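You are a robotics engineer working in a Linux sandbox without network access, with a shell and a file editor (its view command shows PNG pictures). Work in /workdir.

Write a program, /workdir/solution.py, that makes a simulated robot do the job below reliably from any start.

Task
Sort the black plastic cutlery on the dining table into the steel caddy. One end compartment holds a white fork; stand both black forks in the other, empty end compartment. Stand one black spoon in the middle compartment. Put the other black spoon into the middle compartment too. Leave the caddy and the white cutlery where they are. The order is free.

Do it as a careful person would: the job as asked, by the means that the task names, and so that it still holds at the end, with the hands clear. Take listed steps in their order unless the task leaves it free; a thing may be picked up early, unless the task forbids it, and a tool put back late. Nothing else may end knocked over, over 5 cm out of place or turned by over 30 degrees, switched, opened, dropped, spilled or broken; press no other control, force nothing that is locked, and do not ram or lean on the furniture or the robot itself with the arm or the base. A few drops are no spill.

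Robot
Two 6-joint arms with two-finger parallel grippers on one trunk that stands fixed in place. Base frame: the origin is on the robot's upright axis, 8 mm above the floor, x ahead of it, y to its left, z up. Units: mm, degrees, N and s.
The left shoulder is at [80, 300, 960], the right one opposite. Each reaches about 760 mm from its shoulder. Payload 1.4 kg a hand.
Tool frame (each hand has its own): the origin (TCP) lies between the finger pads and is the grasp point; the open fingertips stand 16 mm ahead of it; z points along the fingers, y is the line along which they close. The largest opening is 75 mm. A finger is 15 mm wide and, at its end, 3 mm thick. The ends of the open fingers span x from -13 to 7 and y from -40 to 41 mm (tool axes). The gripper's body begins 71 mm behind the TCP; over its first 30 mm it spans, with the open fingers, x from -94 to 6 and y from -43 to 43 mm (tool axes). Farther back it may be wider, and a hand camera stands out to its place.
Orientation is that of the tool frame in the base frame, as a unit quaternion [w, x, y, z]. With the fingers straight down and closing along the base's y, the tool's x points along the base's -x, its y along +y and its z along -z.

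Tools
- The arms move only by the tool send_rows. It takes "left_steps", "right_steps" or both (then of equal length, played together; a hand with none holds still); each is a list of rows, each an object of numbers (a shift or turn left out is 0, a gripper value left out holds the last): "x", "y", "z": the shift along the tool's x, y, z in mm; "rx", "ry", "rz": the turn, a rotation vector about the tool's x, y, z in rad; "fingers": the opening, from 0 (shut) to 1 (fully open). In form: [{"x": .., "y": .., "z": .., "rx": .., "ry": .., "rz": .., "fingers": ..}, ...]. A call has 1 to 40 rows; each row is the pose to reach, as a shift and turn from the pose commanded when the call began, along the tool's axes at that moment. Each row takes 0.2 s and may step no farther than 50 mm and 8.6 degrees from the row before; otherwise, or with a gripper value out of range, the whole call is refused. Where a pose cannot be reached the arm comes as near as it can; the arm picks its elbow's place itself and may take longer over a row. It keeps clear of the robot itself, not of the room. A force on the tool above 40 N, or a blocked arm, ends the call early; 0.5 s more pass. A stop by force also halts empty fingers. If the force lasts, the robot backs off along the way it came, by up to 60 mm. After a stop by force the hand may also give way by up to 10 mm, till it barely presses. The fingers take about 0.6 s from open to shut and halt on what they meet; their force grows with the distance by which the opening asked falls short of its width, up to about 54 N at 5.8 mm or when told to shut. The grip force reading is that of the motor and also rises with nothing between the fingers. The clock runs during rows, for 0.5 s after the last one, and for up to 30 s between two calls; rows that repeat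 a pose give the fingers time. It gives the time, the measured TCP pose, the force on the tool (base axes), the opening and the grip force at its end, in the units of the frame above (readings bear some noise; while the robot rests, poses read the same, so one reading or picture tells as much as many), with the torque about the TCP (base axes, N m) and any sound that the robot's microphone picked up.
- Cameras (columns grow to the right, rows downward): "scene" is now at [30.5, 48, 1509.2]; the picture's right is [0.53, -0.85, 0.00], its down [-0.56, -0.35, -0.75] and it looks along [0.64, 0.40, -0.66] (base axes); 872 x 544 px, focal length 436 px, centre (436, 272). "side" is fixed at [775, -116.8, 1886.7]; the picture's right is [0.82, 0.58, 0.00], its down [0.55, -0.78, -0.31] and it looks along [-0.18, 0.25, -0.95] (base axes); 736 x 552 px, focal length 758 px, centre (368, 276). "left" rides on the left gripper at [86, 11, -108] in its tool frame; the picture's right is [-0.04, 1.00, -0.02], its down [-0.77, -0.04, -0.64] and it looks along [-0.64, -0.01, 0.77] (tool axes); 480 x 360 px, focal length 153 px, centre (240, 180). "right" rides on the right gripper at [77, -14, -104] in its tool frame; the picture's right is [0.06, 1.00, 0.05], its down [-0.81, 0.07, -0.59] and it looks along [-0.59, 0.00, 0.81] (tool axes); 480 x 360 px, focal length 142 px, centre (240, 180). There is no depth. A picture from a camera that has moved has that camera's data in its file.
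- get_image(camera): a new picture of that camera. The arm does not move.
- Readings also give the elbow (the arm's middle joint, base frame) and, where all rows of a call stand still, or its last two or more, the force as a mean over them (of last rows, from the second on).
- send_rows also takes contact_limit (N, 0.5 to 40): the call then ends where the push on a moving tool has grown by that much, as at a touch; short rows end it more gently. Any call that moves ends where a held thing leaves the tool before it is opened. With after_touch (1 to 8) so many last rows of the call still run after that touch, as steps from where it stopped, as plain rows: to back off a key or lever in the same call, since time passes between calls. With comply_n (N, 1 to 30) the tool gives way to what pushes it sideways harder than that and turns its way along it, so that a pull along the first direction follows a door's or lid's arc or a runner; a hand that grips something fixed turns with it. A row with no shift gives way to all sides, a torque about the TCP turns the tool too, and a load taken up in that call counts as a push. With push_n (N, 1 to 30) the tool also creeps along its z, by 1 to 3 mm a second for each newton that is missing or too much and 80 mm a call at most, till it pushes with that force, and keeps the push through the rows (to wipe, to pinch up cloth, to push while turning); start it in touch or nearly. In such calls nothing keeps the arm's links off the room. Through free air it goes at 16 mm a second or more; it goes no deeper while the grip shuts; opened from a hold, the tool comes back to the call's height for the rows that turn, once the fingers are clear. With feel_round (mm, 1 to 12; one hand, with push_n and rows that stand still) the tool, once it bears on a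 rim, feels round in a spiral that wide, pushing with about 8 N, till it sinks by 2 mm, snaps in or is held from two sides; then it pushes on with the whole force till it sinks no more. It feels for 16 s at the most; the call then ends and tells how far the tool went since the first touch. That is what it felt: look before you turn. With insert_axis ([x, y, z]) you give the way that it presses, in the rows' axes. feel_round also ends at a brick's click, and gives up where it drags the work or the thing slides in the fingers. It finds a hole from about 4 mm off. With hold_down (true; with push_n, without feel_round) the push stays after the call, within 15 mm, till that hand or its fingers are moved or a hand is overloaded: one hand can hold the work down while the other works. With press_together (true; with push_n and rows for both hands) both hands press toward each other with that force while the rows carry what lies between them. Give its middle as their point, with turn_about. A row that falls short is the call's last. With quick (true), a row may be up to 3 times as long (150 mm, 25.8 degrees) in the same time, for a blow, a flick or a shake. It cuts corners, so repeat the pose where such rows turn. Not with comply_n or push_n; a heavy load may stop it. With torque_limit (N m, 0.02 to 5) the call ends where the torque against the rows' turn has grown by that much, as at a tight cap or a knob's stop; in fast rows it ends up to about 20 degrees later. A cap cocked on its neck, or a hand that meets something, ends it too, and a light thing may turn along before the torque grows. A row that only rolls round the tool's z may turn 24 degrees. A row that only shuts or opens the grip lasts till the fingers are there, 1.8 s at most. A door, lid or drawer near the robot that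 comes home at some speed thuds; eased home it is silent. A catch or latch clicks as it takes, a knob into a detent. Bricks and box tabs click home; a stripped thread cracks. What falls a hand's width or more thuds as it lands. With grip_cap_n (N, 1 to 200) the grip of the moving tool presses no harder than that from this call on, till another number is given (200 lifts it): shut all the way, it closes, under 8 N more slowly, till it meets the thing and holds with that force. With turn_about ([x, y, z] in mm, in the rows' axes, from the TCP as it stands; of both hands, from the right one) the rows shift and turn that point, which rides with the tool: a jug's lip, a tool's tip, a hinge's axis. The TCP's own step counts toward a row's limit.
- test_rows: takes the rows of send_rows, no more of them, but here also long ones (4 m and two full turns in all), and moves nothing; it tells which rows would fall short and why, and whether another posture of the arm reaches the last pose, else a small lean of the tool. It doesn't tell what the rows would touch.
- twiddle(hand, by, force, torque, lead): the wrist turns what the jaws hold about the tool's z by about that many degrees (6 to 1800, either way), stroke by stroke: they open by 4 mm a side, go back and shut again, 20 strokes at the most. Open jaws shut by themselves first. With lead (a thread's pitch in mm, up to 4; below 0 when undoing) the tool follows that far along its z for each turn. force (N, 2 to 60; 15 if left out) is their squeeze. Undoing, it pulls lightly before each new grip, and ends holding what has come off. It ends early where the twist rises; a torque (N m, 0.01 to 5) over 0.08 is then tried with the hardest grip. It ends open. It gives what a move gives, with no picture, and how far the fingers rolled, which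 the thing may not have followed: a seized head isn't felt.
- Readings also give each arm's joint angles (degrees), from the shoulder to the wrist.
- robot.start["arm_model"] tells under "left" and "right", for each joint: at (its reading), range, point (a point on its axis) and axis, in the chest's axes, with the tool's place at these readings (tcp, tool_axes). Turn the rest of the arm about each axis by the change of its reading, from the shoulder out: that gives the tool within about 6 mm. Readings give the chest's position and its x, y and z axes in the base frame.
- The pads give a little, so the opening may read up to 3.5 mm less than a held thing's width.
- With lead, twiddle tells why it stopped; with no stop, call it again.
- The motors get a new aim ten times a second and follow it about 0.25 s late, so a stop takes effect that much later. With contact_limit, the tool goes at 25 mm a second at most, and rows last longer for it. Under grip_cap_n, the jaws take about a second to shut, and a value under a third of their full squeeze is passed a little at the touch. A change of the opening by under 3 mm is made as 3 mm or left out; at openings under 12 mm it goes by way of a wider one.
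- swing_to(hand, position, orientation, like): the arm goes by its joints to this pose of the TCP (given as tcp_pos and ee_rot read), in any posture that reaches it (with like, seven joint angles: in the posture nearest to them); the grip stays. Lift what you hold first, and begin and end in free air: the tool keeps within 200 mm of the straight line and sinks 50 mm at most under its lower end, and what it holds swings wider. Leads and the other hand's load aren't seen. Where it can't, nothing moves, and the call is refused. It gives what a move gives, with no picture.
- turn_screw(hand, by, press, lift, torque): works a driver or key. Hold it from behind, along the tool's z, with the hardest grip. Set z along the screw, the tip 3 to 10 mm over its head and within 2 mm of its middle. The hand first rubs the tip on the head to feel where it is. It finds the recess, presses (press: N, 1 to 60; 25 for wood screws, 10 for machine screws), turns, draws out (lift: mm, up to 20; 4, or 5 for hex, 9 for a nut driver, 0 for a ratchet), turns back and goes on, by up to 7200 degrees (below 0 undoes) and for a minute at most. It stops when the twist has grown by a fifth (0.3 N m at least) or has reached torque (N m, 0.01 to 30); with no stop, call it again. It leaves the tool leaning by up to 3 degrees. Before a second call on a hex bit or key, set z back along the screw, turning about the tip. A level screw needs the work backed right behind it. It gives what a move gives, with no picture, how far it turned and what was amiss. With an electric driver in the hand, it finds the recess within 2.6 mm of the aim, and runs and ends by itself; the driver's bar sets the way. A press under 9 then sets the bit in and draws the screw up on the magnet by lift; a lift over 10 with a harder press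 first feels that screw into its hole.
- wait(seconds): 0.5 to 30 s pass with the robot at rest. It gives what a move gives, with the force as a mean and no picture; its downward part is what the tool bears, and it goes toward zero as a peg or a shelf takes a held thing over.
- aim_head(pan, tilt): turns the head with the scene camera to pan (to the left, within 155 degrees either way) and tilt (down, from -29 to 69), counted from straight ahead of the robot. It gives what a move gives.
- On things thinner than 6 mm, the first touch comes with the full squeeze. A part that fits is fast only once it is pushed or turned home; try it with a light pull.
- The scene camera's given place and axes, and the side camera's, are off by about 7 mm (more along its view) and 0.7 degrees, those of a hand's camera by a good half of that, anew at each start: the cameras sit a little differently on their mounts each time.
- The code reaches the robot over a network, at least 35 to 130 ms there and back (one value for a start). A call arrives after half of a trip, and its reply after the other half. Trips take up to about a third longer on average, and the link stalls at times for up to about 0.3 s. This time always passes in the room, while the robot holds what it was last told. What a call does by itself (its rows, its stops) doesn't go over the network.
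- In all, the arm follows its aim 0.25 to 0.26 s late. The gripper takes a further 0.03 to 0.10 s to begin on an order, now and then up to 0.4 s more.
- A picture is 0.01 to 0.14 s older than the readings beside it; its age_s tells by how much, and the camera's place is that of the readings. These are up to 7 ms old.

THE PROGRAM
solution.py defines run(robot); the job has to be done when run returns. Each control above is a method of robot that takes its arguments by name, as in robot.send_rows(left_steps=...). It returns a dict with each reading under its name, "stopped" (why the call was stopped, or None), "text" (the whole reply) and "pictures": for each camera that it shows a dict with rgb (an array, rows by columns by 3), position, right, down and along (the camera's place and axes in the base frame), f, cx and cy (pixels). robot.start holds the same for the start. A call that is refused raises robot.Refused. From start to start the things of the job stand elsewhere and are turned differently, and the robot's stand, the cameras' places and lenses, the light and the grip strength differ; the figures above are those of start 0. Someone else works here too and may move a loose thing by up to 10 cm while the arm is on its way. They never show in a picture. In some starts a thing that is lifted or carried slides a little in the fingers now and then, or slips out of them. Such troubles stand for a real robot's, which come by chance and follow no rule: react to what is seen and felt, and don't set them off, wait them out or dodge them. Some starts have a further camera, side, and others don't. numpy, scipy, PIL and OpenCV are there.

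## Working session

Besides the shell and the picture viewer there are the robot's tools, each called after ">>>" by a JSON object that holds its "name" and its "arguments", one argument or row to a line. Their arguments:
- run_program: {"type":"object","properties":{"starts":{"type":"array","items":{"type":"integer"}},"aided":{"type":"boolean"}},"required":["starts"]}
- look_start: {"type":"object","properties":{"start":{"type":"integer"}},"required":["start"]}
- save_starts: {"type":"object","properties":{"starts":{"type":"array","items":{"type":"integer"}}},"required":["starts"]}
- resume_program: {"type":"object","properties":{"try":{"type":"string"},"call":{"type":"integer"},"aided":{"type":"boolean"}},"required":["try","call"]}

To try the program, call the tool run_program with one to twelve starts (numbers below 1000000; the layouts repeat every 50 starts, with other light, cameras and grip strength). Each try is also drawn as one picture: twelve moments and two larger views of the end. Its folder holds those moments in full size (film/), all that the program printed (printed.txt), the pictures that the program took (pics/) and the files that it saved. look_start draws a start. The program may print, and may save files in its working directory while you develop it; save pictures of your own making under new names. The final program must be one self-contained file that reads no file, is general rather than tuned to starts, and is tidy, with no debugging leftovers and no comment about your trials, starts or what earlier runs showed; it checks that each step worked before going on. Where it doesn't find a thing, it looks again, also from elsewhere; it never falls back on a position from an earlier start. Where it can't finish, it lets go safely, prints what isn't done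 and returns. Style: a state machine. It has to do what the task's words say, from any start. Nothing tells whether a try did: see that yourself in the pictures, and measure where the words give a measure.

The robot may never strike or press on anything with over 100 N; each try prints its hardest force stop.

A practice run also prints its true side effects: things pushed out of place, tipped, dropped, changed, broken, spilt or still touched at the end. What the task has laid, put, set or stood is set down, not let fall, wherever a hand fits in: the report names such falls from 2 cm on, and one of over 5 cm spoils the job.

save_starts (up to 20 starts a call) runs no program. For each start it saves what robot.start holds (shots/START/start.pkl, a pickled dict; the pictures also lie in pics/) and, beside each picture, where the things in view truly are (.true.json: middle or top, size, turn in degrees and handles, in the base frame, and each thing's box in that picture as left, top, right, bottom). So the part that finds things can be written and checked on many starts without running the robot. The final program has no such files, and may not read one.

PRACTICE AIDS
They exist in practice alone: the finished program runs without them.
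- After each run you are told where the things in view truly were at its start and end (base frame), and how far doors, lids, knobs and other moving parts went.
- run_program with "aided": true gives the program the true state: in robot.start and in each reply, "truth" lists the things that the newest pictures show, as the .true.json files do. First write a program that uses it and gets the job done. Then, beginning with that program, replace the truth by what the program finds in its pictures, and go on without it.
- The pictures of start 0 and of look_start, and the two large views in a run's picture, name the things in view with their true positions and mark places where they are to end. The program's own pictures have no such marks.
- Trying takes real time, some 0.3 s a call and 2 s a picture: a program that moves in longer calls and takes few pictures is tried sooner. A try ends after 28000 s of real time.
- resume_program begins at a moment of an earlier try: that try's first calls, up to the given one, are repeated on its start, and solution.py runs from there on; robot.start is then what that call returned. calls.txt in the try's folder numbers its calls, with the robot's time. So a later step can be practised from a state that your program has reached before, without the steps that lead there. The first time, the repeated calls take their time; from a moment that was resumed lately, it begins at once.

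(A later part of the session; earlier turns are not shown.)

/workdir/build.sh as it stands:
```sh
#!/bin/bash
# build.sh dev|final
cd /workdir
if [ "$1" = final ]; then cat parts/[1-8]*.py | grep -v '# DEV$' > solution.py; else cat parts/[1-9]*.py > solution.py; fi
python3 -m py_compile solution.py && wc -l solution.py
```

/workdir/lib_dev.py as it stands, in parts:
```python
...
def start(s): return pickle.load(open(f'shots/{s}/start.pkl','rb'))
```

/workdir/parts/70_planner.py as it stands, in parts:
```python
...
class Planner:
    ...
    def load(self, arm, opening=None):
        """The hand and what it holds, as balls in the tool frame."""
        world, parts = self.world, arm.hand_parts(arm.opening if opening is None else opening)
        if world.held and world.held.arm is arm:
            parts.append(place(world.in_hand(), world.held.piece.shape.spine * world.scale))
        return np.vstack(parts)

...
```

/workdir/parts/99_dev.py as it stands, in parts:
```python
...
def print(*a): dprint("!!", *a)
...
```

View /workdir/tmp/m.png

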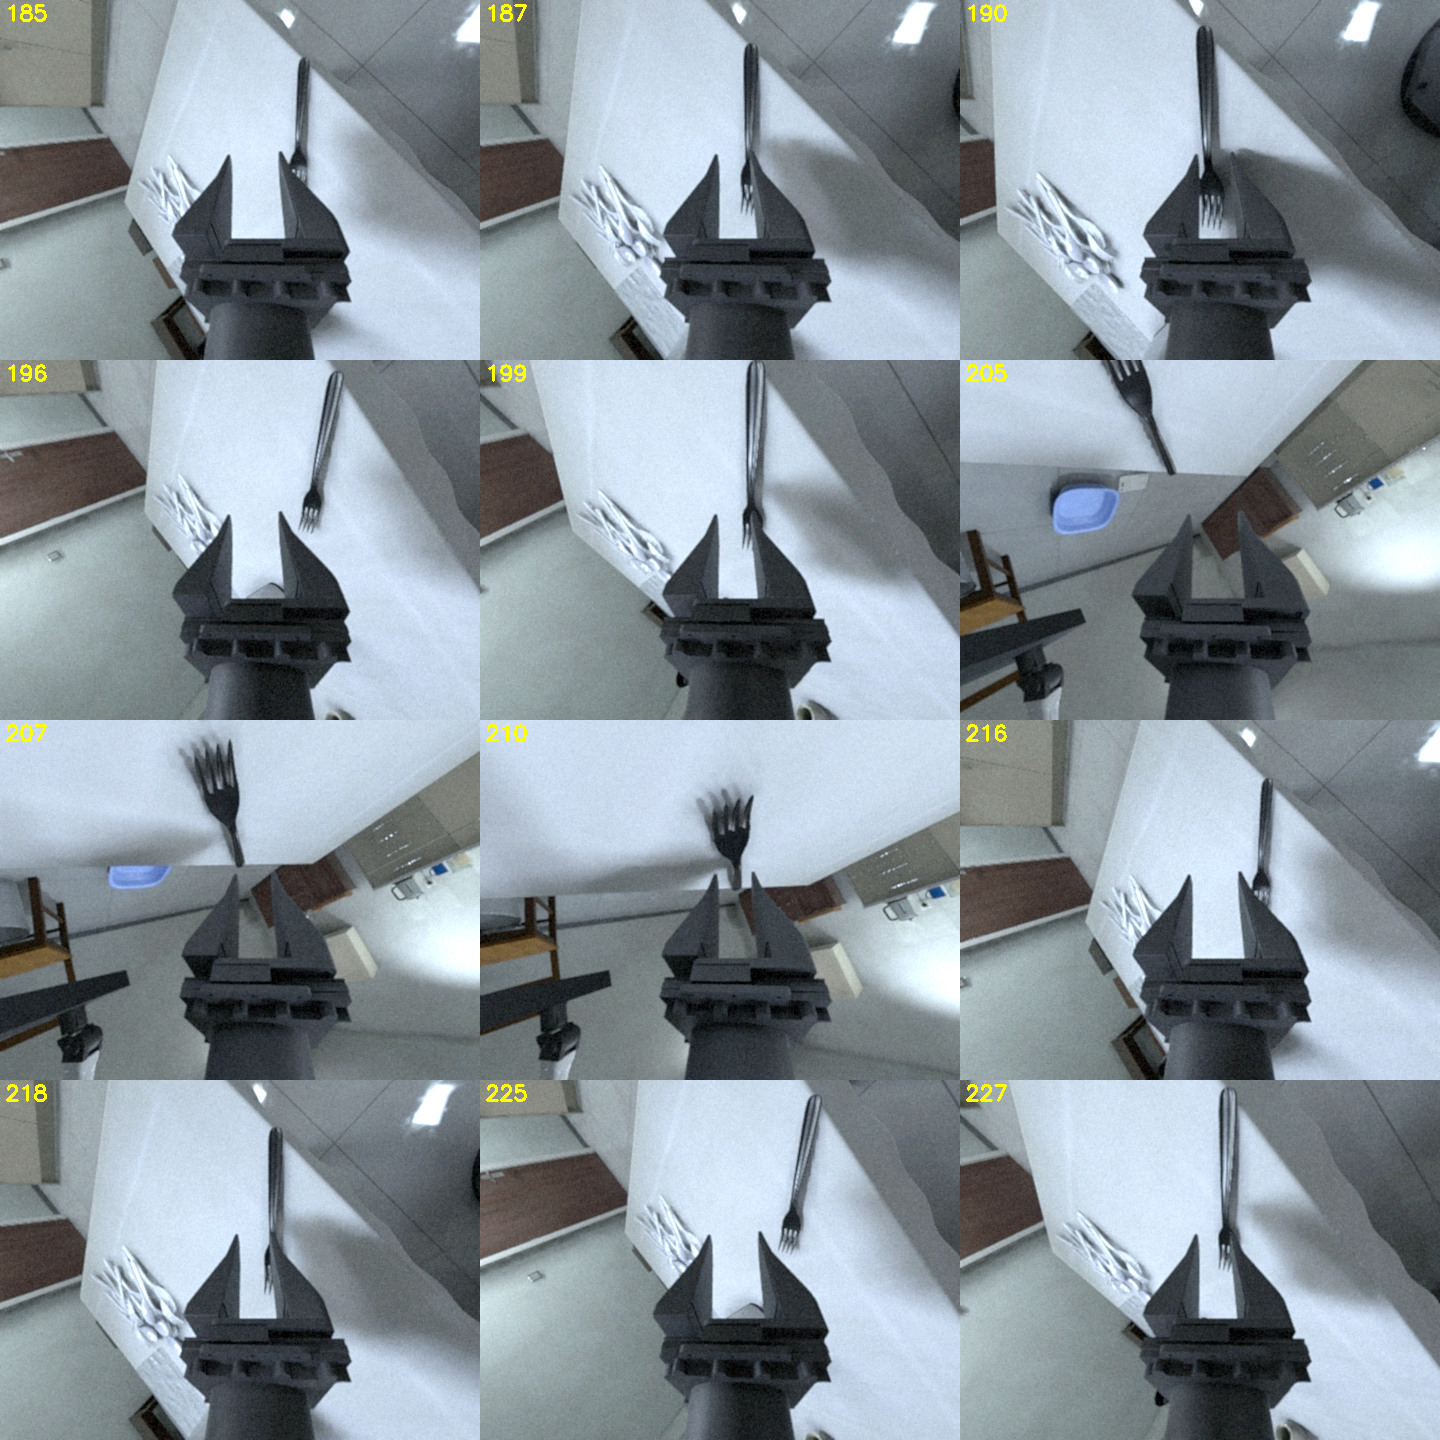

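```bash
cd /workdir && cp -r parts old/p34 && bash build.sh dev && python3 - <<'E'
import pickle,glob,json,numpy as np
for k in range(30):
    s=pickle.load(open(f'shots/{k}/start.pkl','rb'))
    print(k,s['head pan, tilt'],np.round(s['left_joint angles'][0]),np.round(s['right_joint angles'][0]),end=' | ')
for k in range(30,40):
    j=json.load(open(f'runs/034_start{k}/pics/000_scene.json')); a=j['along'] if 'along' in j else j
    print(k,np.round(np.degrees(np.arctan2(a[1],a[0]))),np.round(np.degrees(np.arcsin(-a[2]))),end=' | ')
E
```

```text
1655 solution.py
0 [32.1, 41.2] -0.0 -0.0 | 1 [36.9, 53.4] -62.0 -0.0 | 2 [10.1, 37.6] 0.0 -0.0 | 3 [-42.6, 45.9] 0.0 -62.0 | 4 [1.8, 61.6] 0.0 0.0 | 5 [28.3, 53.0] 0.0 0.0 | 6 [-12.4, 60.7] 0.0 0.0 | 7 [-3.6, 53.8] -0.0 0.0 | 8 [-16.9, 59.5] 0.0 0.0 | 9 [-5.0, 53.6] -0.0 -0.0 | 10 [15.4, 51.1] 0.0 0.0 | 11 [15.9, 58.8] 0.0 0.0 | 12 [19.0, 68.7] 29.0 42.0 | 13 [-21.5, 52.1] 0.0 0.0 | 14 [-9.5, 68.8] 0.0 0.0 | 15 [12.3, 40.1] 0.0 -0.0 | 16 [-27.3, 40.6] -0.0 -62.0 | 17 [-13.0, 57.1] 44.0 25.0 | 18 [28.5, 53.1] 0.0 -0.0 | 19 [15.5, 63.5] 27.0 30.0 | 20 [22.7, 53.6] 0.0 -0.0 | 21 [22.6, 55.9] 28.0 39.0 | 22 [11.8, 67.9] 30.0 30.0 | 23 [1.5, 61.8] -0.0 0.0 | 24 [29.2, 37.3] -0.0 0.0 | 25 [-6.3, 55.9] 43.0 29.0 | 26 [-22.8, 41.1] -0.0 -0.0 | 27 [9.3, 61.9] 42.0 24.0 | 28 [-16.4, 60.1] 0.0 26.0 | 29 [0.3, 53.3] 0.0 -0.0 | 30 37.0 35.0 | 31 -33.0 40.0 | 32 16.0 58.0 | 33 36.0 47.0 | 34 -43.0 50.0 | 35 63.0 38.0 | 36 -15.0 56.0 | 37 -52.0 44.0 | 38 11.0 59.0 | 39 -4.0 62.0 | 
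```

>>> {"name": "run_program", "arguments": {
  "starts": [33],
  "aided": true
}}

```text
start 33: the program ran to its end; ended at 744 s after 376 calls; force stops 0; side effects: none; picture: runs/035_start33/film.png
truly, at the start (base frame, mm): plastic fork middle [679.0, 139.0, 794.0], turned 94.0 degrees; left caddy compartment top [689.0, 437.0, 798.0], turned 63.0 degrees; plastic fork middle [564.0, 250.0, 794.0], turned -175.0 degrees; plastic spoon middle [453.0, 577.0, 794.0], turned 168.0 degrees; middle caddy compartment top [717.0, 492.0, 798.0], turned 63.0 degrees; plastic spoon middle [384.0, 407.0, 794.0], turned -15.0 degrees; cutlery caddy middle [717.0, 492.0, 853.0], turned 63.0 degrees; plastic fork middle [725.0, 557.0, 880.0], turned 153.0 degrees
truly, at the end (base frame, mm): plastic fork middle [617.0, 255.0, 794.0], turned 104.0 degrees; left caddy compartment top [689.0, 437.0, 798.0], turned 63.0 degrees; plastic fork middle [651.0, 449.0, 883.0], turned 154.0 degrees; plastic spoon middle [723.0, 465.0, 879.0], turned -85.0 degrees; middle caddy compartment top [717.0, 492.0, 798.0], turned 63.0 degrees; plastic spoon middle [685.0, 482.0, 880.0], turned 170.0 degrees
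```

```bash
cd /workdir && cat lg.sh; grep -n -E 'fork|spoon|!!|cost|^== (survey|grasp|release)' runs/035_start33/log.txt | cut -c1-190 | awk 'NR>95 && NR<200'
```

```text
#!/bin/bash
# lg.sh NNN_startS pattern width : compact log lines
sed -E -e 's/  +/ /g' -e 's/\[ /[/g' -e 's/array//g' -e "s/[()']//g" -e 's/\. ?([] ])/\1/g' /workdir/runs/$1/log.txt | grep -E "${2:-.}" | cut -c1-${3:-170}
251:      123 scene forkv1: ok n74 0.53 sur 0 [757.4 -79.3  -1.4] z 790.2 s 1.068 ERR [  78.4 -218.3    2.6] -95.4 0.0
252:      123 scene spoonv1: ok n78 0.52 sur 0 [759.9 -79.1  -1.6] z 790.2 s 1.068 ERR [  80.9 -218.1    2.6] -95.6 0.0
253:      123 scene fork1: ok n74 0.78 sur 0 [526.8 342.9 118.9] z 790.2 s 1.068 ERR [-3.2  7.9  2.6] -0.1 0.0
254:      123 scene spoon1: ok n78 0.71 sur 1 [526.7 341.  121.1] z 790.2 s 1.068 ERR [-3.3  6.   2.6] 2.1 0.0
255:      123 scene forkv1: ok n74 0.63 sur 2 [527.8 334.  122.7] z 790.2 s 1.068 ERR [-2.2 -1.   2.6] 3.7 0.0
256:      123 scene spoonv1: ok n78 0.59 sur 1 [529.7 342.1 114. ] z 790.2 s 1.068 ERR [-0.3  7.1  2.6] -5.0 0.0
260:  cost 1.8 left fork [526.8 342.9 118.9] pad [51.8  0.   8.5] z [-34.2   0.  -94. ] x -1 spot None q [ 24.8  42.3  93.2  38.7  20.3 -93.8] cpu 1.0
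264:      125 left fork1: ok n74 0.72 sur 1 [527.7 341.7 119.7] z 790.1 s 1.067 ERR [-2.3  6.7  2.5] 0.7 0.0
265:      125 left spoon1: ok n78 0.51 sur 1 [527.6 342.2 119.4] z 790.1 s 1.067 ERR [-2.4  7.2  2.5] 0.4 0.0
268:      127 left fork1: ok n69 0.69 sur 1 [528.9 341.3 119.9] z 790.0 s 1.067 ERR [-1.1  6.3  2.4] 0.9 0.0
269:      127 left spoon1: ok n74 0.47 sur 1 [528.7 341.6 119.8] z 790.0 s 1.067 ERR [-1.3  6.6  2.4] 0.8 0.0
272:      129 left fork1: ok n63 0.66 sur 2 [529.5 339.6 119.7] z 790.0 s 1.067 ERR [-0.5  4.6  2.4] 0.7 0.0
273:== grasp t=214.3
291:      143 left fork0: out of sight
294:  cost 1.2 seat [-5.2  2.9] head -88 q [24.8 37.1 48.7 29.6 45.6 25.8] [24.4 36.8 88.  -9.5 45.3 25.5]
302:  cost 1.2 seat [-5.2  2.9] head -88 q [24.8 37.5 47.5 31.3 45.3 26.5] [24.4 36.7 87.6 -8.2 45.  26.2]
310:== release t=247.8
318:== survey t=259.3
320:      163 scene fork0: ok n74 0.90 sur 0 [681.6 143.3  94.6] z 790.4 s 1.066 ERR [2.6 4.3 2.8] 0.6 0.0
321:      163 scene spoon0: ok n78 0.83 sur 0 [680.2 143.   96.5] z 790.4 s 1.066 ERR [1.2 4.  2.8] 2.5 0.0
322:      163 scene forkv0: ok n74 0.56 sur 1 [678.5 143.1  98.2] z 790.4 s 1.066 ERR [-0.5  4.1  2.8] 4.2 0.0
323:      163 scene spoonv0: ok n78 0.67 sur 2 [683.9 144.9  88.9] z 790.4 s 1.066 ERR [4.9 5.9 2.8] -5.1 0.0
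324:      163 scene fork1: ok n74 0.51 sur 0 [760.7 -79.7  -2.5] z 790.4 s 1.066 ERR [  81.7 -218.7    2.8] -96.5 0.0
325:      163 scene spoon1: ok n78 0.45 sur 1 [754.7 -78.8  -2. ] z 790.4 s 1.066 ERR [  75.7 -217.8    2.8] -96.0 0.0
326:      163 scene forkv1: ok n74 0.54 sur 0 [757.1 -79.2  -1.5] z 790.4 s 1.066 ERR [  78.1 -218.2    2.8] -95.5 0.0
327:      163 scene spoonv1: ok n78 0.52 sur 0 [760.2 -79.1  -1.7] z 790.4 s 1.066 ERR [  81.2 -218.1    2.8] -95.7 0.0
331:  cost 30.8 left fork [681.6 143.3  94.6] pad [ 5.3  0.  10.4] z [-34.2 -29.  -89.4] x -1 spot (array([610.3, 259.4]), 105) q [  -6.2   73.2   36.3   44.5   17.2 -100. ] cpu 0.9
335:      165 left fork0: ok n62 0.69 sur 3 [684.1 140.7  94.6] z 790.0 s 1.068 ERR [5.1 1.7 2.4] 0.6 0.0
336:      165 left spoon0: ok n60 0.61 sur 3 [684.2 140.7  94.5] z 790.0 s 1.068 ERR [5.2 1.7 2.4] 0.5 0.0
339:      167 left fork0: FAIL n44 0.34 sur 9 [684.1 140.7  94.6] z 790.0 s 1.068 ERR [5.1 1.7 2.4] 0.6 0.0
340:      167 left spoon0: FAIL n53 0.21 sur 4 [684.1 140.7  94.6] z 790.0 s 1.068 ERR [5.1 1.7 2.4] 0.6 0.0
341:!! approach: the piece is not where it was
347:== survey t=280.5
349:      171 scene fork0: ok n74 0.90 sur 0 [683.1 142.8  94.6] z 790.1 s 1.068 ERR [4.1 3.8 2.5] 0.6 0.0
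350:      171 scene spoon0: ok n78 0.82 sur 0 [681.6 142.4  96.6] z 790.1 s 1.068 ERR [2.6 3.4 2.5] 2.6 0.0
351:      171 scene forkv0: ok n74 0.56 sur 1 [680.  142.4  98.2] z 790.1 s 1.068 ERR [1.  3.4 2.5] 4.2 0.0
352:      171 scene spoonv0: ok n78 0.67 sur 2 [685.3 144.9  89.1] z 790.1 s 1.068 ERR [6.3 5.9 2.5] -4.9 0.0
353:      171 scene fork1: ok n74 0.52 sur 0 [763.2 -80.8  -2.4] z 790.1 s 1.068 ERR [  84.2 -219.8    2.5] -96.4 0.0
354:      171 scene spoon1: ok n78 0.45 sur 1 [757.3 -80.   -1.7] z 790.1 s 1.068 ERR [  78.3 -219.     2.5] -95.7 0.0
355:      171 scene forkv1: ok n74 0.54 sur 0 [760.7 -80.6  -1.5] z 790.1 s 1.068 ERR [  81.7 -219.6    2.5] -95.5 0.0
356:      171 scene spoonv1: ok n78 0.52 sur 0 [762.4 -80.3  -1.6] z 790.1 s 1.068 ERR [  83.4 -219.3    2.5] -95.6 0.0
357:      171 scene fork1: FAIL n74 0.39 sur 3 [480.7  14.7 178. ] z 790.1 s 1.068 ERR [-198.3 -124.3    2.5] 84.0 0.0
358:      171 scene spoon1: ok n78 0.48 sur 0 [481.7  13.8 177.2] z 790.1 s 1.068 ERR [-197.3 -125.2    2.5] 83.2 0.0
359:      171 scene forkv1: FAIL n74 0.38 sur 3 [480.7  14.7 178. ] z 790.1 s 1.068 ERR [-198.3 -124.3    2.5] 84.0 0.0
360:      171 scene spoonv1: ok n78 0.47 sur 1 [487.4  13.4 177.2] z 790.1 s 1.068 ERR [-191.6 -125.6    2.5] 83.2 0.0
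364:  cost 33.4 left fork [683.1 142.8  94.6] pad [ 5.3  0.  10.4] z [  0.  -42.3 -90.6] x -1 spot (array([611.5, 259.7]), 105) q [ -12.8   65.5   48.2   37.4   -6.7 -105.3] cpu 1.0
368:      173 left fork0: ok n74 0.71 sur 2 [681.6 141.   94.7] z 790.3 s 1.069 ERR [2.6 2.  2.7] 0.7 0.0
369:      173 left spoon0: ok n77 0.48 sur 1 [681.3 143.1  94.6] z 790.3 s 1.067 ERR [2.3 4.1 2.7] 0.6 0.0
372:      175 left fork0: FAIL n58 0.36 sur 3 [681.6 141.   94.7] z 790.3 s 1.069 ERR [2.6 2.  2.7] 0.7 0.0
373:      175 left spoon0: FAIL n63 0.41 sur 4 [681.6 141.   94.7] z 790.3 s 1.069 ERR [2.6 2.  2.7] 0.7 0.0
374:!! approach: the piece is not where it was
380:== survey t=304.0
382:      179 scene fork0: ok n74 0.89 sur 0 [682.8 142.8  94.5] z 790.4 s 1.069 ERR [3.8 3.8 2.8] 0.5 0.0
383:      179 scene spoon0: ok n78 0.83 sur 0 [681.3 142.4  96.5] z 790.4 s 1.068 ERR [2.3 3.4 2.8] 2.5 0.0
384:      179 scene forkv0: ok n74 0.56 sur 1 [679.9 142.6  98.2] z 790.4 s 1.069 ERR [0.9 3.6 2.8] 4.2 0.0
385:      179 scene spoonv0: ok n78 0.67 sur 2 [685.  144.7  89. ] z 790.4 s 1.069 ERR [6.  5.7 2.8] -5.0 0.0
386:      179 scene fork1: ok n74 0.52 sur 0 [764.2 -81.2  -2.2] z 790.4 s 1.069 ERR [  85.2 -220.2    2.8] -96.2 0.0
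387:      179 scene spoon1: ok n78 0.43 sur 0 [756.6 -80.2  -1.8] z 790.4 s 1.068 ERR [  77.6 -219.2    2.8] -95.8 0.0
388:      179 scene forkv1: ok n74 0.53 sur 0 [759.6 -80.7  -1.6] z 790.4 s 1.068 ERR [  80.6 -219.7    2.8] -95.6 0.0
389:      179 scene spoonv1: ok n78 0.51 sur 0 [761.6 -80.5  -1.7] z 790.4 s 1.069 ERR [  82.6 -219.5    2.8] -95.7 0.0
390:      179 scene fork1: FAIL n74 0.39 sur 3 [480.7  14.7 178. ] z 790.4 s 1.069 ERR [-198.3 -124.3    2.8] 84.0 0.0
391:      179 scene spoon1: ok n78 0.47 sur 0 [481.8  13.8 177.3] z 790.4 s 1.069 ERR [-197.2 -125.2    2.8] 83.3 0.0
392:      179 scene forkv1: FAIL n74 0.39 sur 4 [480.7  14.7 178. ] z 790.4 s 1.069 ERR [-198.3 -124.3    2.8] 84.0 0.0
393:      179 scene spoonv1: ok n78 0.46 sur 1 [487.4  13.4 177.3] z 790.4 s 1.069 ERR [-191.6 -125.6    2.8] 83.3 0.0
397:  cost 33.0 left fork [682.8 142.8  94.5] pad [ 5.3  0.  13.4] z [-57.4 -25.3 -77.9] x 1 spot (array([611.5, 259.7]), 105) q [-9.8 70.5 37.8 40.5 30.7 74.9] cpu 1.3
401:      181 left fork0: ok n68 0.81 sur 4 [683.5 140.1  94.3] z 790.8 s 1.069 ERR [4.5 1.1 3.2] 0.3 0.0
402:      181 left spoon0: ok n69 0.59 sur 1 [683.4 141.   94.5] z 790.6 s 1.069 ERR [4.4 2.  3. ] 0.5 0.0
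405:      183 left fork0: ok n74 0.65 sur 8 [685.9 140.6  94.3] z 790.7 s 1.068 ERR [6.9 1.6 3.1] 0.3 0.0
406:      183 left spoon0: ok n78 0.50 sur 8 [686.2 140.4  94.5] z 790.7 s 1.069 ERR [7.2 1.4 3.1] 0.5 0.0
409:      185 left fork0: FAIL n74 0.29 sur 20 [685.9 140.6  94.3] z 790.7 s 1.069 ERR [6.9 1.6 3.1] 0.3 0.0
410:!! approach: the piece is not where it was
416:== survey t=330.8
418:      189 scene fork0: ok n74 0.90 sur 0 [683.  142.1  94.5] z 790.7 s 1.069 ERR [4.  3.1 3.1] 0.5 0.0
419:      189 scene spoon0: ok n78 0.83 sur 0 [681.5 142.2  96.5] z 790.8 s 1.069 ERR [2.5 3.2 3.2] 2.5 0.0
420:      189 scene forkv0: ok n74 0.56 sur 1 [680.1 142.3  98.1] z 790.7 s 1.069 ERR [1.1 3.3 3.2] 4.1 0.0
421:      189 scene spoonv0: ok n78 0.67 sur 2 [685.3 144.   88.9] z 790.7 s 1.069 ERR [6.3 5.  3.1] -5.1 0.0
422:      189 scene fork1: ok n74 0.52 sur 0 [762.7 -81.2  -2.4] z 790.7 s 1.069 ERR [  83.7 -220.2    3.1] -96.4 0.0
423:      189 scene spoon1: ok n78 0.45 sur 1 [756.2 -80.4  -2. ] z 790.7 s 1.069 ERR [  77.2 -219.4    3.1] -96.0 0.0
424:      189 scene forkv1: ok n74 0.54 sur 0 [759.4 -80.9  -1.9] z 790.7 s 1.069 ERR [  80.4 -219.9    3.1] -95.9 0.0
425:      189 scene spoonv1: ok n78 0.51 sur 0 [764.1 -81.2  -2.5] z 790.7 s 1.069 ERR [  85.1 -220.2    3.1] -96.5 0.0
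426:      189 scene fork1: FAIL n74 0.38 sur 3 [481.2  14.7 178. ] z 790.7 s 1.069 ERR [-197.8 -124.3    3.1] 84.0 0.0
427:      189 scene spoon1: ok n78 0.48 sur 0 [481.5  13.7 177.2] z 790.7 s 1.069 ERR [-197.5 -125.3    3.1] 83.2 0.0
428:      189 scene forkv1: FAIL n74 0.38 sur 3 [481.2  14.7 178. ] z 790.7 s 1.069 ERR [-197.8 -124.3    3.1] 84.0 0.0
429:      189 scene spoonv1: ok n78 0.49 sur 1 [487.2  13.3 177.2] z 790.7 s 1.069 ERR [-191.8 -125.7    3.2] 83.2 0.0
433:  cost 35.6 left fork [683.  142.1  94.5] pad [ 5.3  0.  10.4] z [-34.2 -29.  -89.4] x -1 spot (array([611.9, 259.8]), 105) q [  -6.4   73.6   35.2   44.9   17.3 -100.2] cpu 1.2
437:      191 left fork0: ok n60 0.74 sur 1 [683.9 140.6  94.4] z 790.6 s 1.069 ERR [4.9 1.6 3. ] 0.4 0.0
438:      191 left spoon0: ok n59 0.62 sur 1 [683.8 141.   94.4] z 790.6 s 1.069 ERR [4.8 2.  3.1] 0.4 0.0
441:      193 left fork0: ok n53 0.59 sur 10 [687.1 140.1  94.5] z 790.3 s 1.070 ERR [8.1 1.1 2.7] 0.5 0.0
442:      193 left spoon0: FAIL n54 0.32 sur 7 [683.9 140.6  94.4] z 790.6 s 1.069 ERR [4.9 1.6 3. ] 0.4 0.0
445:      195 left fork0: FAIL n63 0.15 sur 4 [687.1 140.1  94.5] z 790.3 s 1.070 ERR [8.1 1.1 2.7] 0.5 0.0
446:!! approach: the piece is not where it was
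452:== survey t=356.4
454:      199 scene fork0: ok n74 0.90 sur 0 [683.7 141.8  94.5] z 790.4 s 1.070 ERR [4.7 2.8 2.8] 0.5 0.0
455:      199 scene spoon0: ok n78 0.83 sur 0 [682.1 142.1  96.5] z 790.4 s 1.070 ERR [3.1 3.1 2.8] 2.5 0.0
456:      199 scene forkv0: ok n74 0.56 sur 1 [680.7 141.8  98.1] z 790.4 s 1.070 ERR [1.7 2.8 2.8] 4.1 0.0
457:      199 scene spoonv0: ok n78 0.66 sur 2 [686.  144.1  89. ] z 790.3 s 1.070 ERR [7.  5.1 2.8] -5.0 0.0
458:      199 scene fork1: ok n74 0.52 sur 0 [764.8 -82.   -2.3] z 790.4 s 1.070 ERR [  85.8 -221.     2.8] -96.3 0.0
459:      199 scene spoon1: ok n78 0.45 sur 0 [759.6 -81.4  -2.2] z 790.4 s 1.070 ERR [  80.6 -220.4    2.8] -96.2 0.0
460:      199 scene forkv1: ok n74 0.53 sur 0 [761.5 -81.7  -1.8] z 790.4 s 1.070 ERR [  82.5 -220.7    2.8] -95.8 0.0
461:      199 scene spoonv1: ok n78 0.52 sur 0 [761.9 -81.1  -1.4] z 790.3 s 1.070 ERR [  82.9 -220.1    2.8] -95.4 0.0
462:      199 scene fork1: FAIL n74 0.40 sur 3 [480.   14.3 178. ] z 790.4 s 1.070 ERR [-199.  -124.7    2.8] 84.0 0.0
463:      199 scene spoon1: ok n78 0.48 sur 0 [481.5  13.3 177.1] z 790.4 s 1.070 ERR [-197.5 -125.7    2.8] 83.1 0.0
464:      199 scene forkv1: FAIL n74 0.39 sur 4 [480.   14.3 178. ] z 790.4 s 1.070 ERR [-199.  -124.7    2.8] 84.0 0.0
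465:      199 scene spoonv1: ok n78 0.47 sur 1 [487.4  12.9 177.1] z 790.4 s 1.070 ERR [-191.6 -126.1    2.8] 83.1 0.0
```

```bash
cd /workdir && python3 - <<'E'
import cv2,numpy as np
R='runs/035_start33/fit/'
ims=[]
for f in ['165','167','175','183','185','195']:
    im=cv2.imread(R+f+'_left.jpg')[0:520,330:760]
    cv2.putText(im,f,(5,20),0,.7,(0,255,255),2); ims.append(im)
cv2.imwrite('tmp/m.png',np.vstack([np.hstack(ims[i:i+3]) for i in range(0,6,3)]))
E
bash lg.sh 035_start33 'fingers|caddy|held|!!|table' 170 | head -60
```

```text
 3 scene caddy: ok n93 0.90 sur 2 [699.5 503.4 64.3] z 794.1 s 1.057
 table 793.0 1.057 caddy [697 501.9 64.2] [0, [550., 259., -174], 1, [370., 411., -14], 1, [433., 579., 169], 0, [667., 153., 95]] [0, 1.07, 0.96, 1, 1.12, 0.95, 1, 1.1, 
 5 left fingers: ok n50 0.59 sur 7 [-6.1 -3.1 -4 0.1 -0.3 -0.1]
 5 left caddy: ok n78 0.85 sur 8 [715.2 496.7 63.7] z 789.7 s 1.065 ERR [-1.8 4.7 1.6] 0.7 0.0
 7 left fingers: ok n50 0.78 sur 0 [-6 -3.2 -3.5 0.2 -0.3 -0.1]
 7 left caddy: ok n69 0.84 sur 4 [715 496 63.5] z 789.6 s 1.067 ERR [-2 4 1.7] 0.5 0.0
 9 left fingers: ok n50 0.87 sur 0 [-6.1 -3 -4 0.2 -0.3 -0]
 11 left fingers: ok n50 0.94 sur 0 [-5.9 -3.1 -3.8 0.1 -0.3 -0]
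 14 left fingers: ok n50 0.94 sur 0 [-5.7 -3.2 -3.8 0.1 -0.4 0]
 26 left held: ok n44 0.80 sur 1 [1.3 0 1.8 -0.1 0.8 0] ERR [-2.2 1.3 2.9] 0.8 0.4
 28 left caddy: ok n84 0.88 sur 2 [714.1 496.8 63.8] z 789.0 s 1.066 ERR [-2.9 4.8 1] 0.8 0.0
 28 left held: ok n45 0.85 sur 0 [1.5 0.1 2.1 0.2 0.2 0] ERR [-3.4 1.9 1.8] 1.3 0.3
 30 scene caddy: ok n88 0.88 sur 0 [714.3 497 63.7] z 789.4 s 1.066 ERR [-2.7 5 1.4] 0.7 0.0
 31 left held: ok n46 0.87 sur 0 [0.8 0.1 2.5 0.2 0.8 0] ERR [-3.2 3.3 1.1] 13.4 -0.6
 30 scene held: ok n27 0.58 sur 0 [0.6 0.1 2.8 -0 0.5 -0] ERR [-2.6 2.8 1.2] 6.7 -0.3
 48 scene caddy: ok n89 0.90 sur 0 [714.2 497.1 63.7] z 789.7 s 1.065
 table 789.5 1.065 caddy [714.2 496.6 63.6] [0, [562., 253., -175], 1, [448., 577., 168], 0, [679., 145., 95]] [0, 1.08, 0.96, 1, 1.08, 0.91, 0, 0.96, 0.9, 0, 0.9, 0.52]
 50 left fingers: ok n50 0.97 sur 0 [-5.7 -3.2 -3.7 0.1 -0.4 0]
 52 left fingers: ok n50 0.90 sur 0 [-5.6 -3.4 -3.6 0 -0.4 0]
 54 left fingers: ok n50 0.97 sur 0 [-5.6 -3.4 -3.6 0 -0.4 0]
 66 left held: ok n49 0.69 sur 0 [-1.1 0 0.8 -1 -0.6 0.6] ERR [-3.5 2.2 5.6] 0.1 0.8
 68 left caddy: ok n70 0.77 sur 2 [713.6 495.6 63.6] z 789.9 s 1.062 ERR [-3.4 3.6 1.7] 0.6 0.0
 68 left caddy: ok n70 0.76 sur 1 [713.4 494 63.4] z 789.9 s 1.063 ERR [-3.6 2 1.8] 0.4 0.0
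 68 left held: ok n49 0.84 sur 0 [-1.1 0 1.4 -0.7 -1.2 0.7] ERR [-2.6 1.6 2.7] 0.9 -0.5
 70 scene caddy: out of sight
 71 left held: ok n51 0.92 sur 0 [-1.7 0 1.8 -0.6 -1.4 0.7] ERR [10.4 -4.8 10.1] -3.8 -0.3
 70 scene held: out of sight
 90 scene caddy: ok n78 0.88 sur 0 [713.5 495.9 63.5] z 790.2 s 1.062
 table 790.1 1.062 caddy [713.4 495.8 63.5] [0, [562., 253., -175], 0, [678., 145., 94]] [0, 1.07, 0.96, 0, 0.96, 0.91, 0, 0.9, 0.52]
 92 left fingers: ok n50 0.91 sur 0 [-5.5 -3.4 -3.6 0 -0.5 0]
 94 left fingers: ok n50 0.87 sur 0 [-5.6 -3.4 -3.6 0 -0.4 0]
 96 left fingers: ok n50 0.87 sur 0 [-5.6 -3.4 -3.5 0 -0.5 0]
 123 scene caddy: ok n79 0.90 sur 0 [716.2 495.9 63.5] z 790.2 s 1.068
 table 790.2 1.068 caddy [716.2 495.8 63.5] [0, [681., 143., 94], 0, [527., 343., 119]] [0, 0.96, 0.89, 0, 0.9, 0.51, 0, 0.9, 0.78]
 125 left fingers: ok n50 0.97 sur 0 [-5.5 -3.4 -3.4 0 -0.5 0]
 127 left fingers: ok n50 0.94 sur 0 [-5.6 -3.4 -3.4 0 -0.4 0]
 129 left fingers: ok n50 0.88 sur 0 [-5.6 -3.4 -3.4 0.1 -0.4 -0]
 141 left held: ok n45 0.79 sur 1 [1.6 0.1 0.9 0.7 -1.5 1.1] ERR [0.8 3.3 5.5] 1.0 1.4
 143 left caddy: ok n65 0.79 sur 2 [716.1 495 63.5] z 790.2 s 1.066 ERR [-0.9 3 2.2] 0.5 0.0
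 143 left caddy: ok n65 0.79 sur 0 [715.5 493.6 63.2] z 790.2 s 1.066 ERR [-1.5 1.6 2.3] 0.2 0.0
 143 left held: ok n47 0.68 sur 1 [2.5 0.1 1.4 1.2 -2.7 1.2] ERR [-1 0.9 3.7] 0.4 0.8
 145 scene caddy: ok n73 0.89 sur 0 [716.2 495.1 63.5] z 790.4 s 1.066 ERR [-0.8 3.1 2.4] 0.5 0.0
 146 left held: ok n47 0.79 sur 0 [1.7 0.1 1.6 1.3 -3.1 1.2] ERR [-0.9 2.5 3.3] -18.8 0.6
 145 scene held: ok n19 0.89 sur 0 [1.3 0.1 2.6 1.2 -3.4 1.2] ERR [0.4 1.4 3.1] -23.1 0.9
 163 scene caddy: ok n75 0.90 sur 0 [716.3 495.4 63.5] z 790.4 s 1.066
 table 790.4 1.066 caddy [716.3 495.4 63.5] [0, [682., 143., 95]] [0, 0.96, 0.9, 0, 0.91, 0.51]
 165 left fingers: ok n50 0.90 sur 0 [-5.6 -3.3 -3.3 0.1 -0.4 -0]
 167 left fingers: ok n50 0.74 sur 0 [-5.7 -3.4 -3.3 0 -0.4 -0]
!! approach: the piece is not where it was
 171 scene caddy: ok n76 0.90 sur 0 [717.5 495.7 63.5] z 790.1 s 1.068
 table 790.1 1.068 caddy [717.5 495.8 63.5] [0, [683., 143., 95]] [0, 0.95, 0.9, 0, 0.91, 0.52, 1, 0.8, 0.48]
 173 left fingers: ok n50 0.91 sur 0 [-5.7 -3.4 -3.3 0 -0.4 -0]
 175 left fingers: ok n50 0.71 sur 0 [-5.6 -3.4 -3.3 0 -0.4 -0]
!! approach: the piece is not where it was
 179 scene caddy: ok n76 0.91 sur 0 [717.5 495.7 63.5] z 790.4 s 1.068
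 table 790.4 1.069 caddy [717.5 495.8 63.5] [0, [683., 143., 95]] [0, 0.96, 0.89, 0, 0.9, 0.52, 1, 0.81, 0.47]
 181 left fingers: ok n50 0.59 sur 0 [-5.6 -3.4 -3.3 0 -0.4 -0]
 183 left fingers: FAIL n50 0.49 sur 0 [-5.5 -3.4 -3.3 0 -0.5 -0]
 185 left fingers: ok n50 0.63 sur 0 [-5.5 -3.4 -3.3 0 -0.5 -0]
!! approach: the piece is not where it was
```

View /workdir/tmp/m.png

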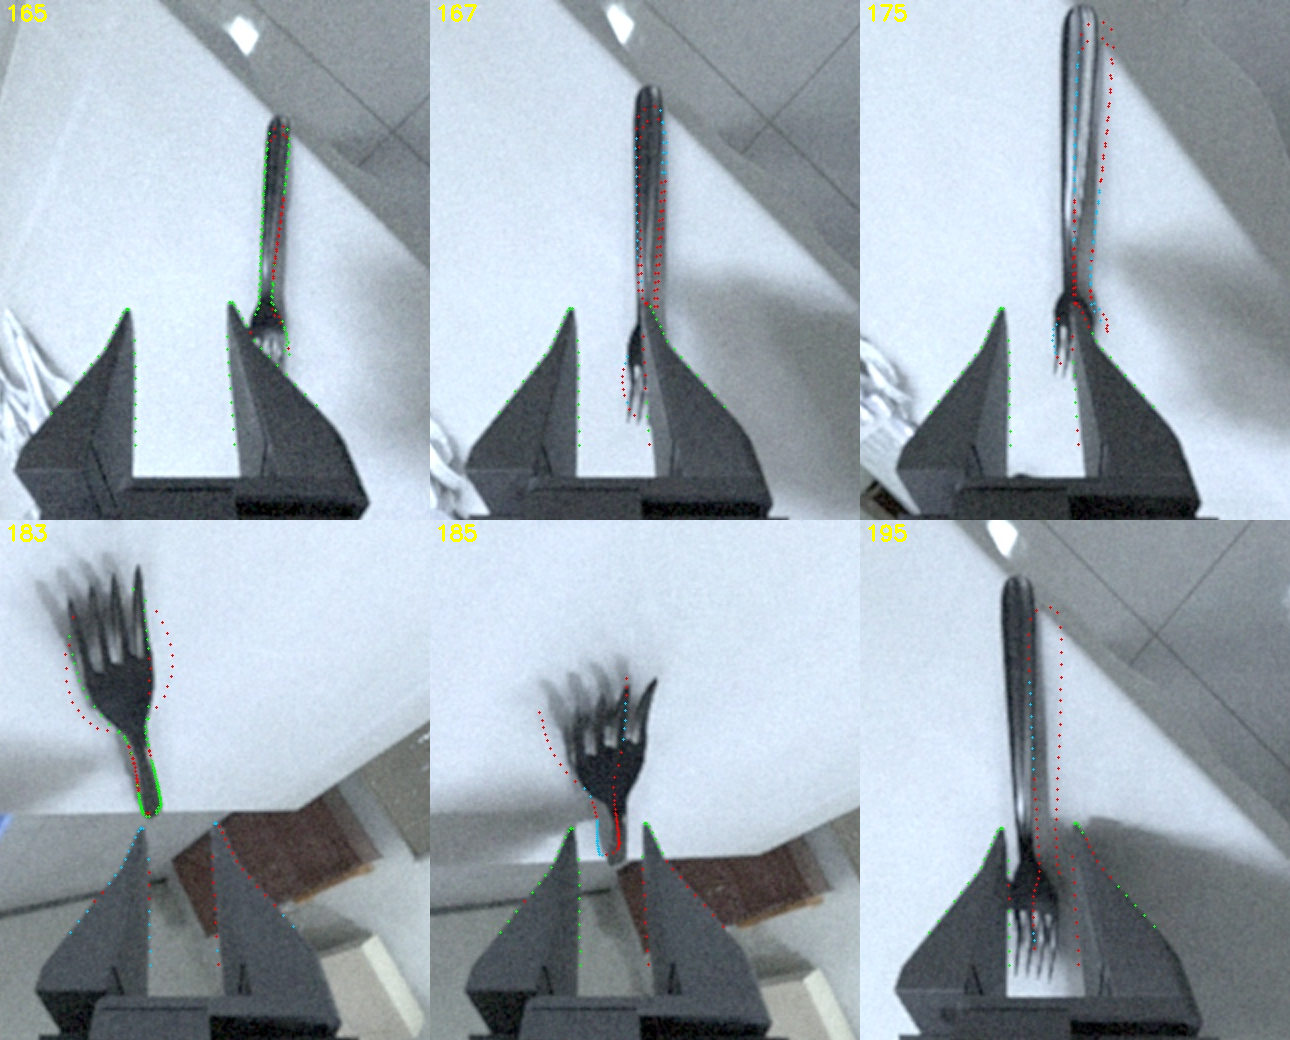

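```bash
cd /workdir && cat tmp/t_bench.py; cat lib_dev.py; cat sub.py; ls -d runs/0{28,30,33,35}_* | wc -l; nproc; bash lg.sh 035_start33 'left (fork|held)|!!|cost|END' 130 | tail -42
```

```text
import sys,os; os.environ['OMP_NUM_THREADS']=os.environ['OPENBLAS_NUM_THREADS']='1'; sys.path[:0]=['.','tmp']
from replay import *
R=[]; IM=[]
for f in [f for f in sorted(glob.glob('tmp/cam/*.pkl')) if len(sys.argv)<2 or f[8:-4] in [a.split(':')[0] for a in sys.argv]]:
    O={x['n']:x for x in pickle.load(open(f,'rb'))}; name=os.path.basename(f)[:-4]; z,sc,c,T=facts(int(name.split('start')[1])); w=World(Still(startof(name))); log=[]; E=[]; k=0
    sc=np.mean([t['size'][0]/(161 if 'fork' in t['name'] else 153.4) for t in T if 'plastic' in t['name']][:4]); states={}
    for l in open(f'runs/{name}/log.txt'):
        if l.startswith('=='): st=l.split()[1]
        m=re.match(r'\s+(\d+) (left|right|scene) (\w+)',l)
        if m: states[int(m[1])]=st
    for n,v,d in views(name):
        for a in w.arms.values(): a.read(d['read'])
        if v.name=='scene':
            if w.lying: break
            v.pose=w.camera(v); w.locate_caddy(v); w.locate_pieces(v); prev=None; continue
        if states.get(n) not in('calibrate','approach'): break
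        a=w.arms[v.name]
        if prev is not None: w.belief.fade((a.name,'play'),np.exp(-steps_apart(prev,a.reading,300,60)),a.PLAY)
        prev=a.reading; v.pose=w.camera(v); w.see_fingers(v)
        if states[n]=='calibrate':
            r=w.see(v,'caddy'); L=w.belief.last
            for p in w.lying: w.see(v,p)
        else:
            p=min(w.lying,key=lambda p:segment_distance(a.tool()[:2,3],*w.spine(p)[[0,-1],:2])); w.belief.loosen(p,[1,1,.5]); r=w.see(v,p); L=w.belief.last
        log.append(f"{'*' if L[0]<0 else ''}{100*(r or 0):.0f}/{L[2]:.0f}")
        if f'{name}:{n}' in sys.argv:
            px=L[5]; ok=(L[4]>.1)&(abs(L[3])<.8); m=np.clip((px.min(0)+px.max(0))/2,[90,90],[390,270]).astype(int)*4; im=draw(v,px[~ok],k=4,im=draw(v,px[ok],k=4),col=(0,0,255))
            IM.append(cv2.resize(im[m[1]-360:m[1]+360,m[0]-360:m[0]+360],(560,560),interpolation=cv2.INTER_AREA))
        if n in O and r: E.append([w.table-z,100*(w.scale/sc-1),(v.pose[2,3]-w.table)-((v.given@from_six(O[n]['y']))[2,3]-z)])
    if len(E)>1: print(name.ljust(12),np.array(E[1]),np.array(E[-1]),*log); R.append(E[1]+E[-1])
print(np.mean(R,0),np.sqrt(np.mean(np.square(R),0)))
if IM: cv2.imwrite('tmp/m.png',np.vstack([np.hstack(IM[i:i+3]) for i in range(0,len(IM),3)]))
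import json,pickle,glob,os,numpy as np
def truth(s):
    out={}
    for f in glob.glob(f'shots/{s}/pics/*.true.json'):
        for t in json.load(open(f))['things']:
            out[(t['name'],tuple(t.get('centre',t.get('top'))))]=t
    return list(out.values())
def start(s): return pickle.load(open(f'shots/{s}/start.pkl','rb'))
def sub(f,a,b):
    s=open(f).read(); assert s.count(a)==1,(f,a,s.count(a)); open(f,'w').write(s.replace(a,b))
def subdef(f,name,new):
    """replace a method by name"""
    import re
    s=open(f).read(); m=list(re.finditer(r'^    def '+name+r'\(.*?(?=^\n    (?:def |@|# --)|^\n\n|\Z)',s,re.S|re.M)); assert len(m)==1,(f,name,len(m))
    open(f,'w').write(s[:m[0].start()]+new.lstrip('\n')+s[m[0].end():])
G='parts/10_geometry.py'; H='parts/20_shapes.py'; V='parts/30_vision.py'; B='parts/40_belief.py'
A='parts/50_arm.py'; W='parts/60_world.py'; P='parts/70_planner.py'; S='parts/80_sorter.py'; D='parts/99_dev.py'
37
2
 246 left fork0: ok n49 0.53 sur 5 [681.6 142.1 95.6] z 790.6 s 1.070 ERR [2.6 3.1 3] 1.6 0.0
 cost 52.5 left spoon [684 139.3 94.2] pad [5.4 0 10.3] z [-34.2 -29 -89.4] x -1 spot [613.1, 260.7], 105 q [-6.7 74.9 32.2 46.5 1
 248 left fork0: ok n59 0.70 sur 3 [685.2 140.2 94.5] z 790.7 s 1.070 ERR [6.2 1.2 3.1] 0.5 0.0
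 cost 48.2 left fork [685.2 140.2 94.5] pad [44.5 1.4 11.7] z [-12.1 -50 -85.8] x 0 spot [594.7, 272.2], 94 q [-10.3 68.8 38.7 36.
 250 left fork0: ok n74 0.70 sur 3 [683.9 140.7 95] z 790.6 s 1.071 ERR [4.9 1.7 3] 1.0 0.0
 252 left fork0: ok n74 0.60 sur 4 [684.8 139.9 95.2] z 790.6 s 1.070 ERR [5.8 0.9 3] 1.2 0.0
 254 left fork0: FAIL n74 0.28 sur 11 [684.8 139.9 95.2] z 790.6 s 1.070 ERR [5.8 0.9 3] 1.2 0.0
!! approach: the piece is not where it was
 cost 49.3 left fork [683.7 142 94.5] pad [5.4 0 10.4] z [-34.2 -29 -89.4] x -1 spot [613.1, 260.8], 105 q [-6.4 74.2 33.5 45.8 17
 260 left fork0: ok n62 0.71 sur 1 [684.5 140.6 94.6] z 790.5 s 1.071 ERR [5.5 1.6 3] 0.6 0.0
 262 left fork0: ok n45 0.43 sur 6 [686.9 140.4 94.7] z 790.4 s 1.071 ERR [7.9 1.4 2.8] 0.7 0.0
 264 left fork0: FAIL n62 0.27 sur 11 [686.9 140.4 94.7] z 790.4 s 1.071 ERR [7.9 1.4 2.8] 0.7 0.0
!! approach: the piece is not where it was
 cost 49.6 left fork [684 142.4 94.6] pad [5.4 0 10.4] z [0 -42.3 -90.6] x -1 spot [613.4, 261], 105 q [-12.9 65.7 47.2 37.9 -6.4 
 270 left fork0: ok n74 0.73 sur 3 [682.2 140.6 94.4] z 790.4 s 1.071 ERR [3.2 1.6 2.8] 0.4 0.0
 272 left fork0: ok n54 0.43 sur 3 [683.6 140.3 94.8] z 790.3 s 1.072 ERR [4.6 1.3 2.7] 0.8 0.0
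 275 left fork0: ok n64 0.62 sur 18 [687.8 140 94.8] z 790.2 s 1.071 ERR [8.8 1 2.6] 0.8 0.0
 cost 10.5 left fork [628.2 259.4 103.7] pad [52 0 8.5] z [-25.9 0 -96.6] x -1 spot None q [9.8 72.1 33.7 68.7 15.7 -93.2] cpu 0.6
 305 left fork0: ok n74 0.75 sur 2 [626.8 261.1 104.3] z 790.1 s 1.072 ERR [1.8 5.1 2.6] 1.3 0.0
 307 left fork0: ok n62 0.44 sur 16 [630.7 261.9 104.1] z 789.8 s 1.072 ERR [5.7 5.9 2.3] 1.1 0.0
 310 left fork0: FAIL n60 0.20 sur 2 [630.7 261.9 104.1] z 789.8 s 1.072 ERR [5.7 5.9 2.3] 1.1 0.0
!! approach: the piece is not where it was
 cost 15.3 left fork [628.1 259.7 103.7] pad [52 0 8.5] z [-25.9 0 -96.6] x -1 spot None q [9.8 72.3 33.1 69 15.7 -93.2] cpu 0.9
 316 left fork0: ok n74 0.74 sur 2 [627.1 261.6 104.3] z 789.9 s 1.072 ERR [2.1 5.6 2.3] 1.3 0.0
 318 left fork0: ok n63 0.53 sur 14 [630.9 262.1 104.4] z 789.6 s 1.073 ERR [5.9 6.1 2] 1.4 0.0
 321 left fork0: FAIL n59 0.40 sur 10 [630.9 262.1 104.4] z 789.6 s 1.073 ERR [5.9 5.1 2.1] 0.4 0.0
!! approach: the piece is not where it was
 cost 20.3 left fork [627.9 261.2 104] pad [5.4 0 9.2] z [0 -17.4 -98.5] x -1 spot [613.7, 261.9], 105 q [-0.4 59.7 54.9 50.9 -1.8
 327 left fork0: ok n71 0.69 sur 1 [627.2 261 104.5] z 789.6 s 1.073 ERR [2.2 4 2.1] 0.5 0.0
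 329 left fork0: FAIL n63 0.34 sur 8 [627.2 261 104.5] z 789.6 s 1.073 ERR [2.2 4 2.1] 0.5 0.0
!! approach: the piece is not where it was
 cost 21.8 left fork [627.8 261 104] pad [5.4 0 10.6] z [-17.4 -17.1 -97] x 1 spot [613.7, 261.8], 105 q [-6.1 63.1 47 52.2 7 70.8
 335 left fork0: ok n74 0.80 sur 0 [627.5 260 104.2] z 789.7 s 1.073 ERR [2.5 3 2.1] 0.2 0.0
 337 left fork0: FAIL n66 0.35 sur 21 [627.5 260 104.2] z 789.7 s 1.073 ERR [2.5 3 2.1] 0.2 0.0
!! approach: the piece is not where it was
 cost 23.4 left fork [627.8 260.9 104] pad [5.4 0 9.7] z [-34.2 -16.3 -92.5] x -1 spot [613.7, 261.6], 105 q [6 58.7 62.7 41.2 19.
 343 left fork0: ok n63 0.68 sur 6 [630.5 260.1 104.3] z 789.6 s 1.073 ERR [5.5 3.1 2] 0.3 0.0
 345 left fork0: ok n59 0.74 sur 3 [628.9 259.5 104.3] z 789.7 s 1.073 ERR [3.9 2.5 2.1] 0.3 0.0
 347 left fork0: ok n64 0.69 sur 2 [628 258.5 104.1] z 789.7 s 1.073 ERR [3 1.5 2.1] 0.1 0.0
 cost 23.4 left fork [619.9 258.6 104.2] pad [5.4 0 9.7] z [-34.2 -16.3 -92.5] x -1 spot [613.7, 261.6], 105 q [5.8 56.4 67.2 38.8
!! Not done: 1 black forks not put into the caddy.
END cpu 191 grasps 24 setbacks 14
```

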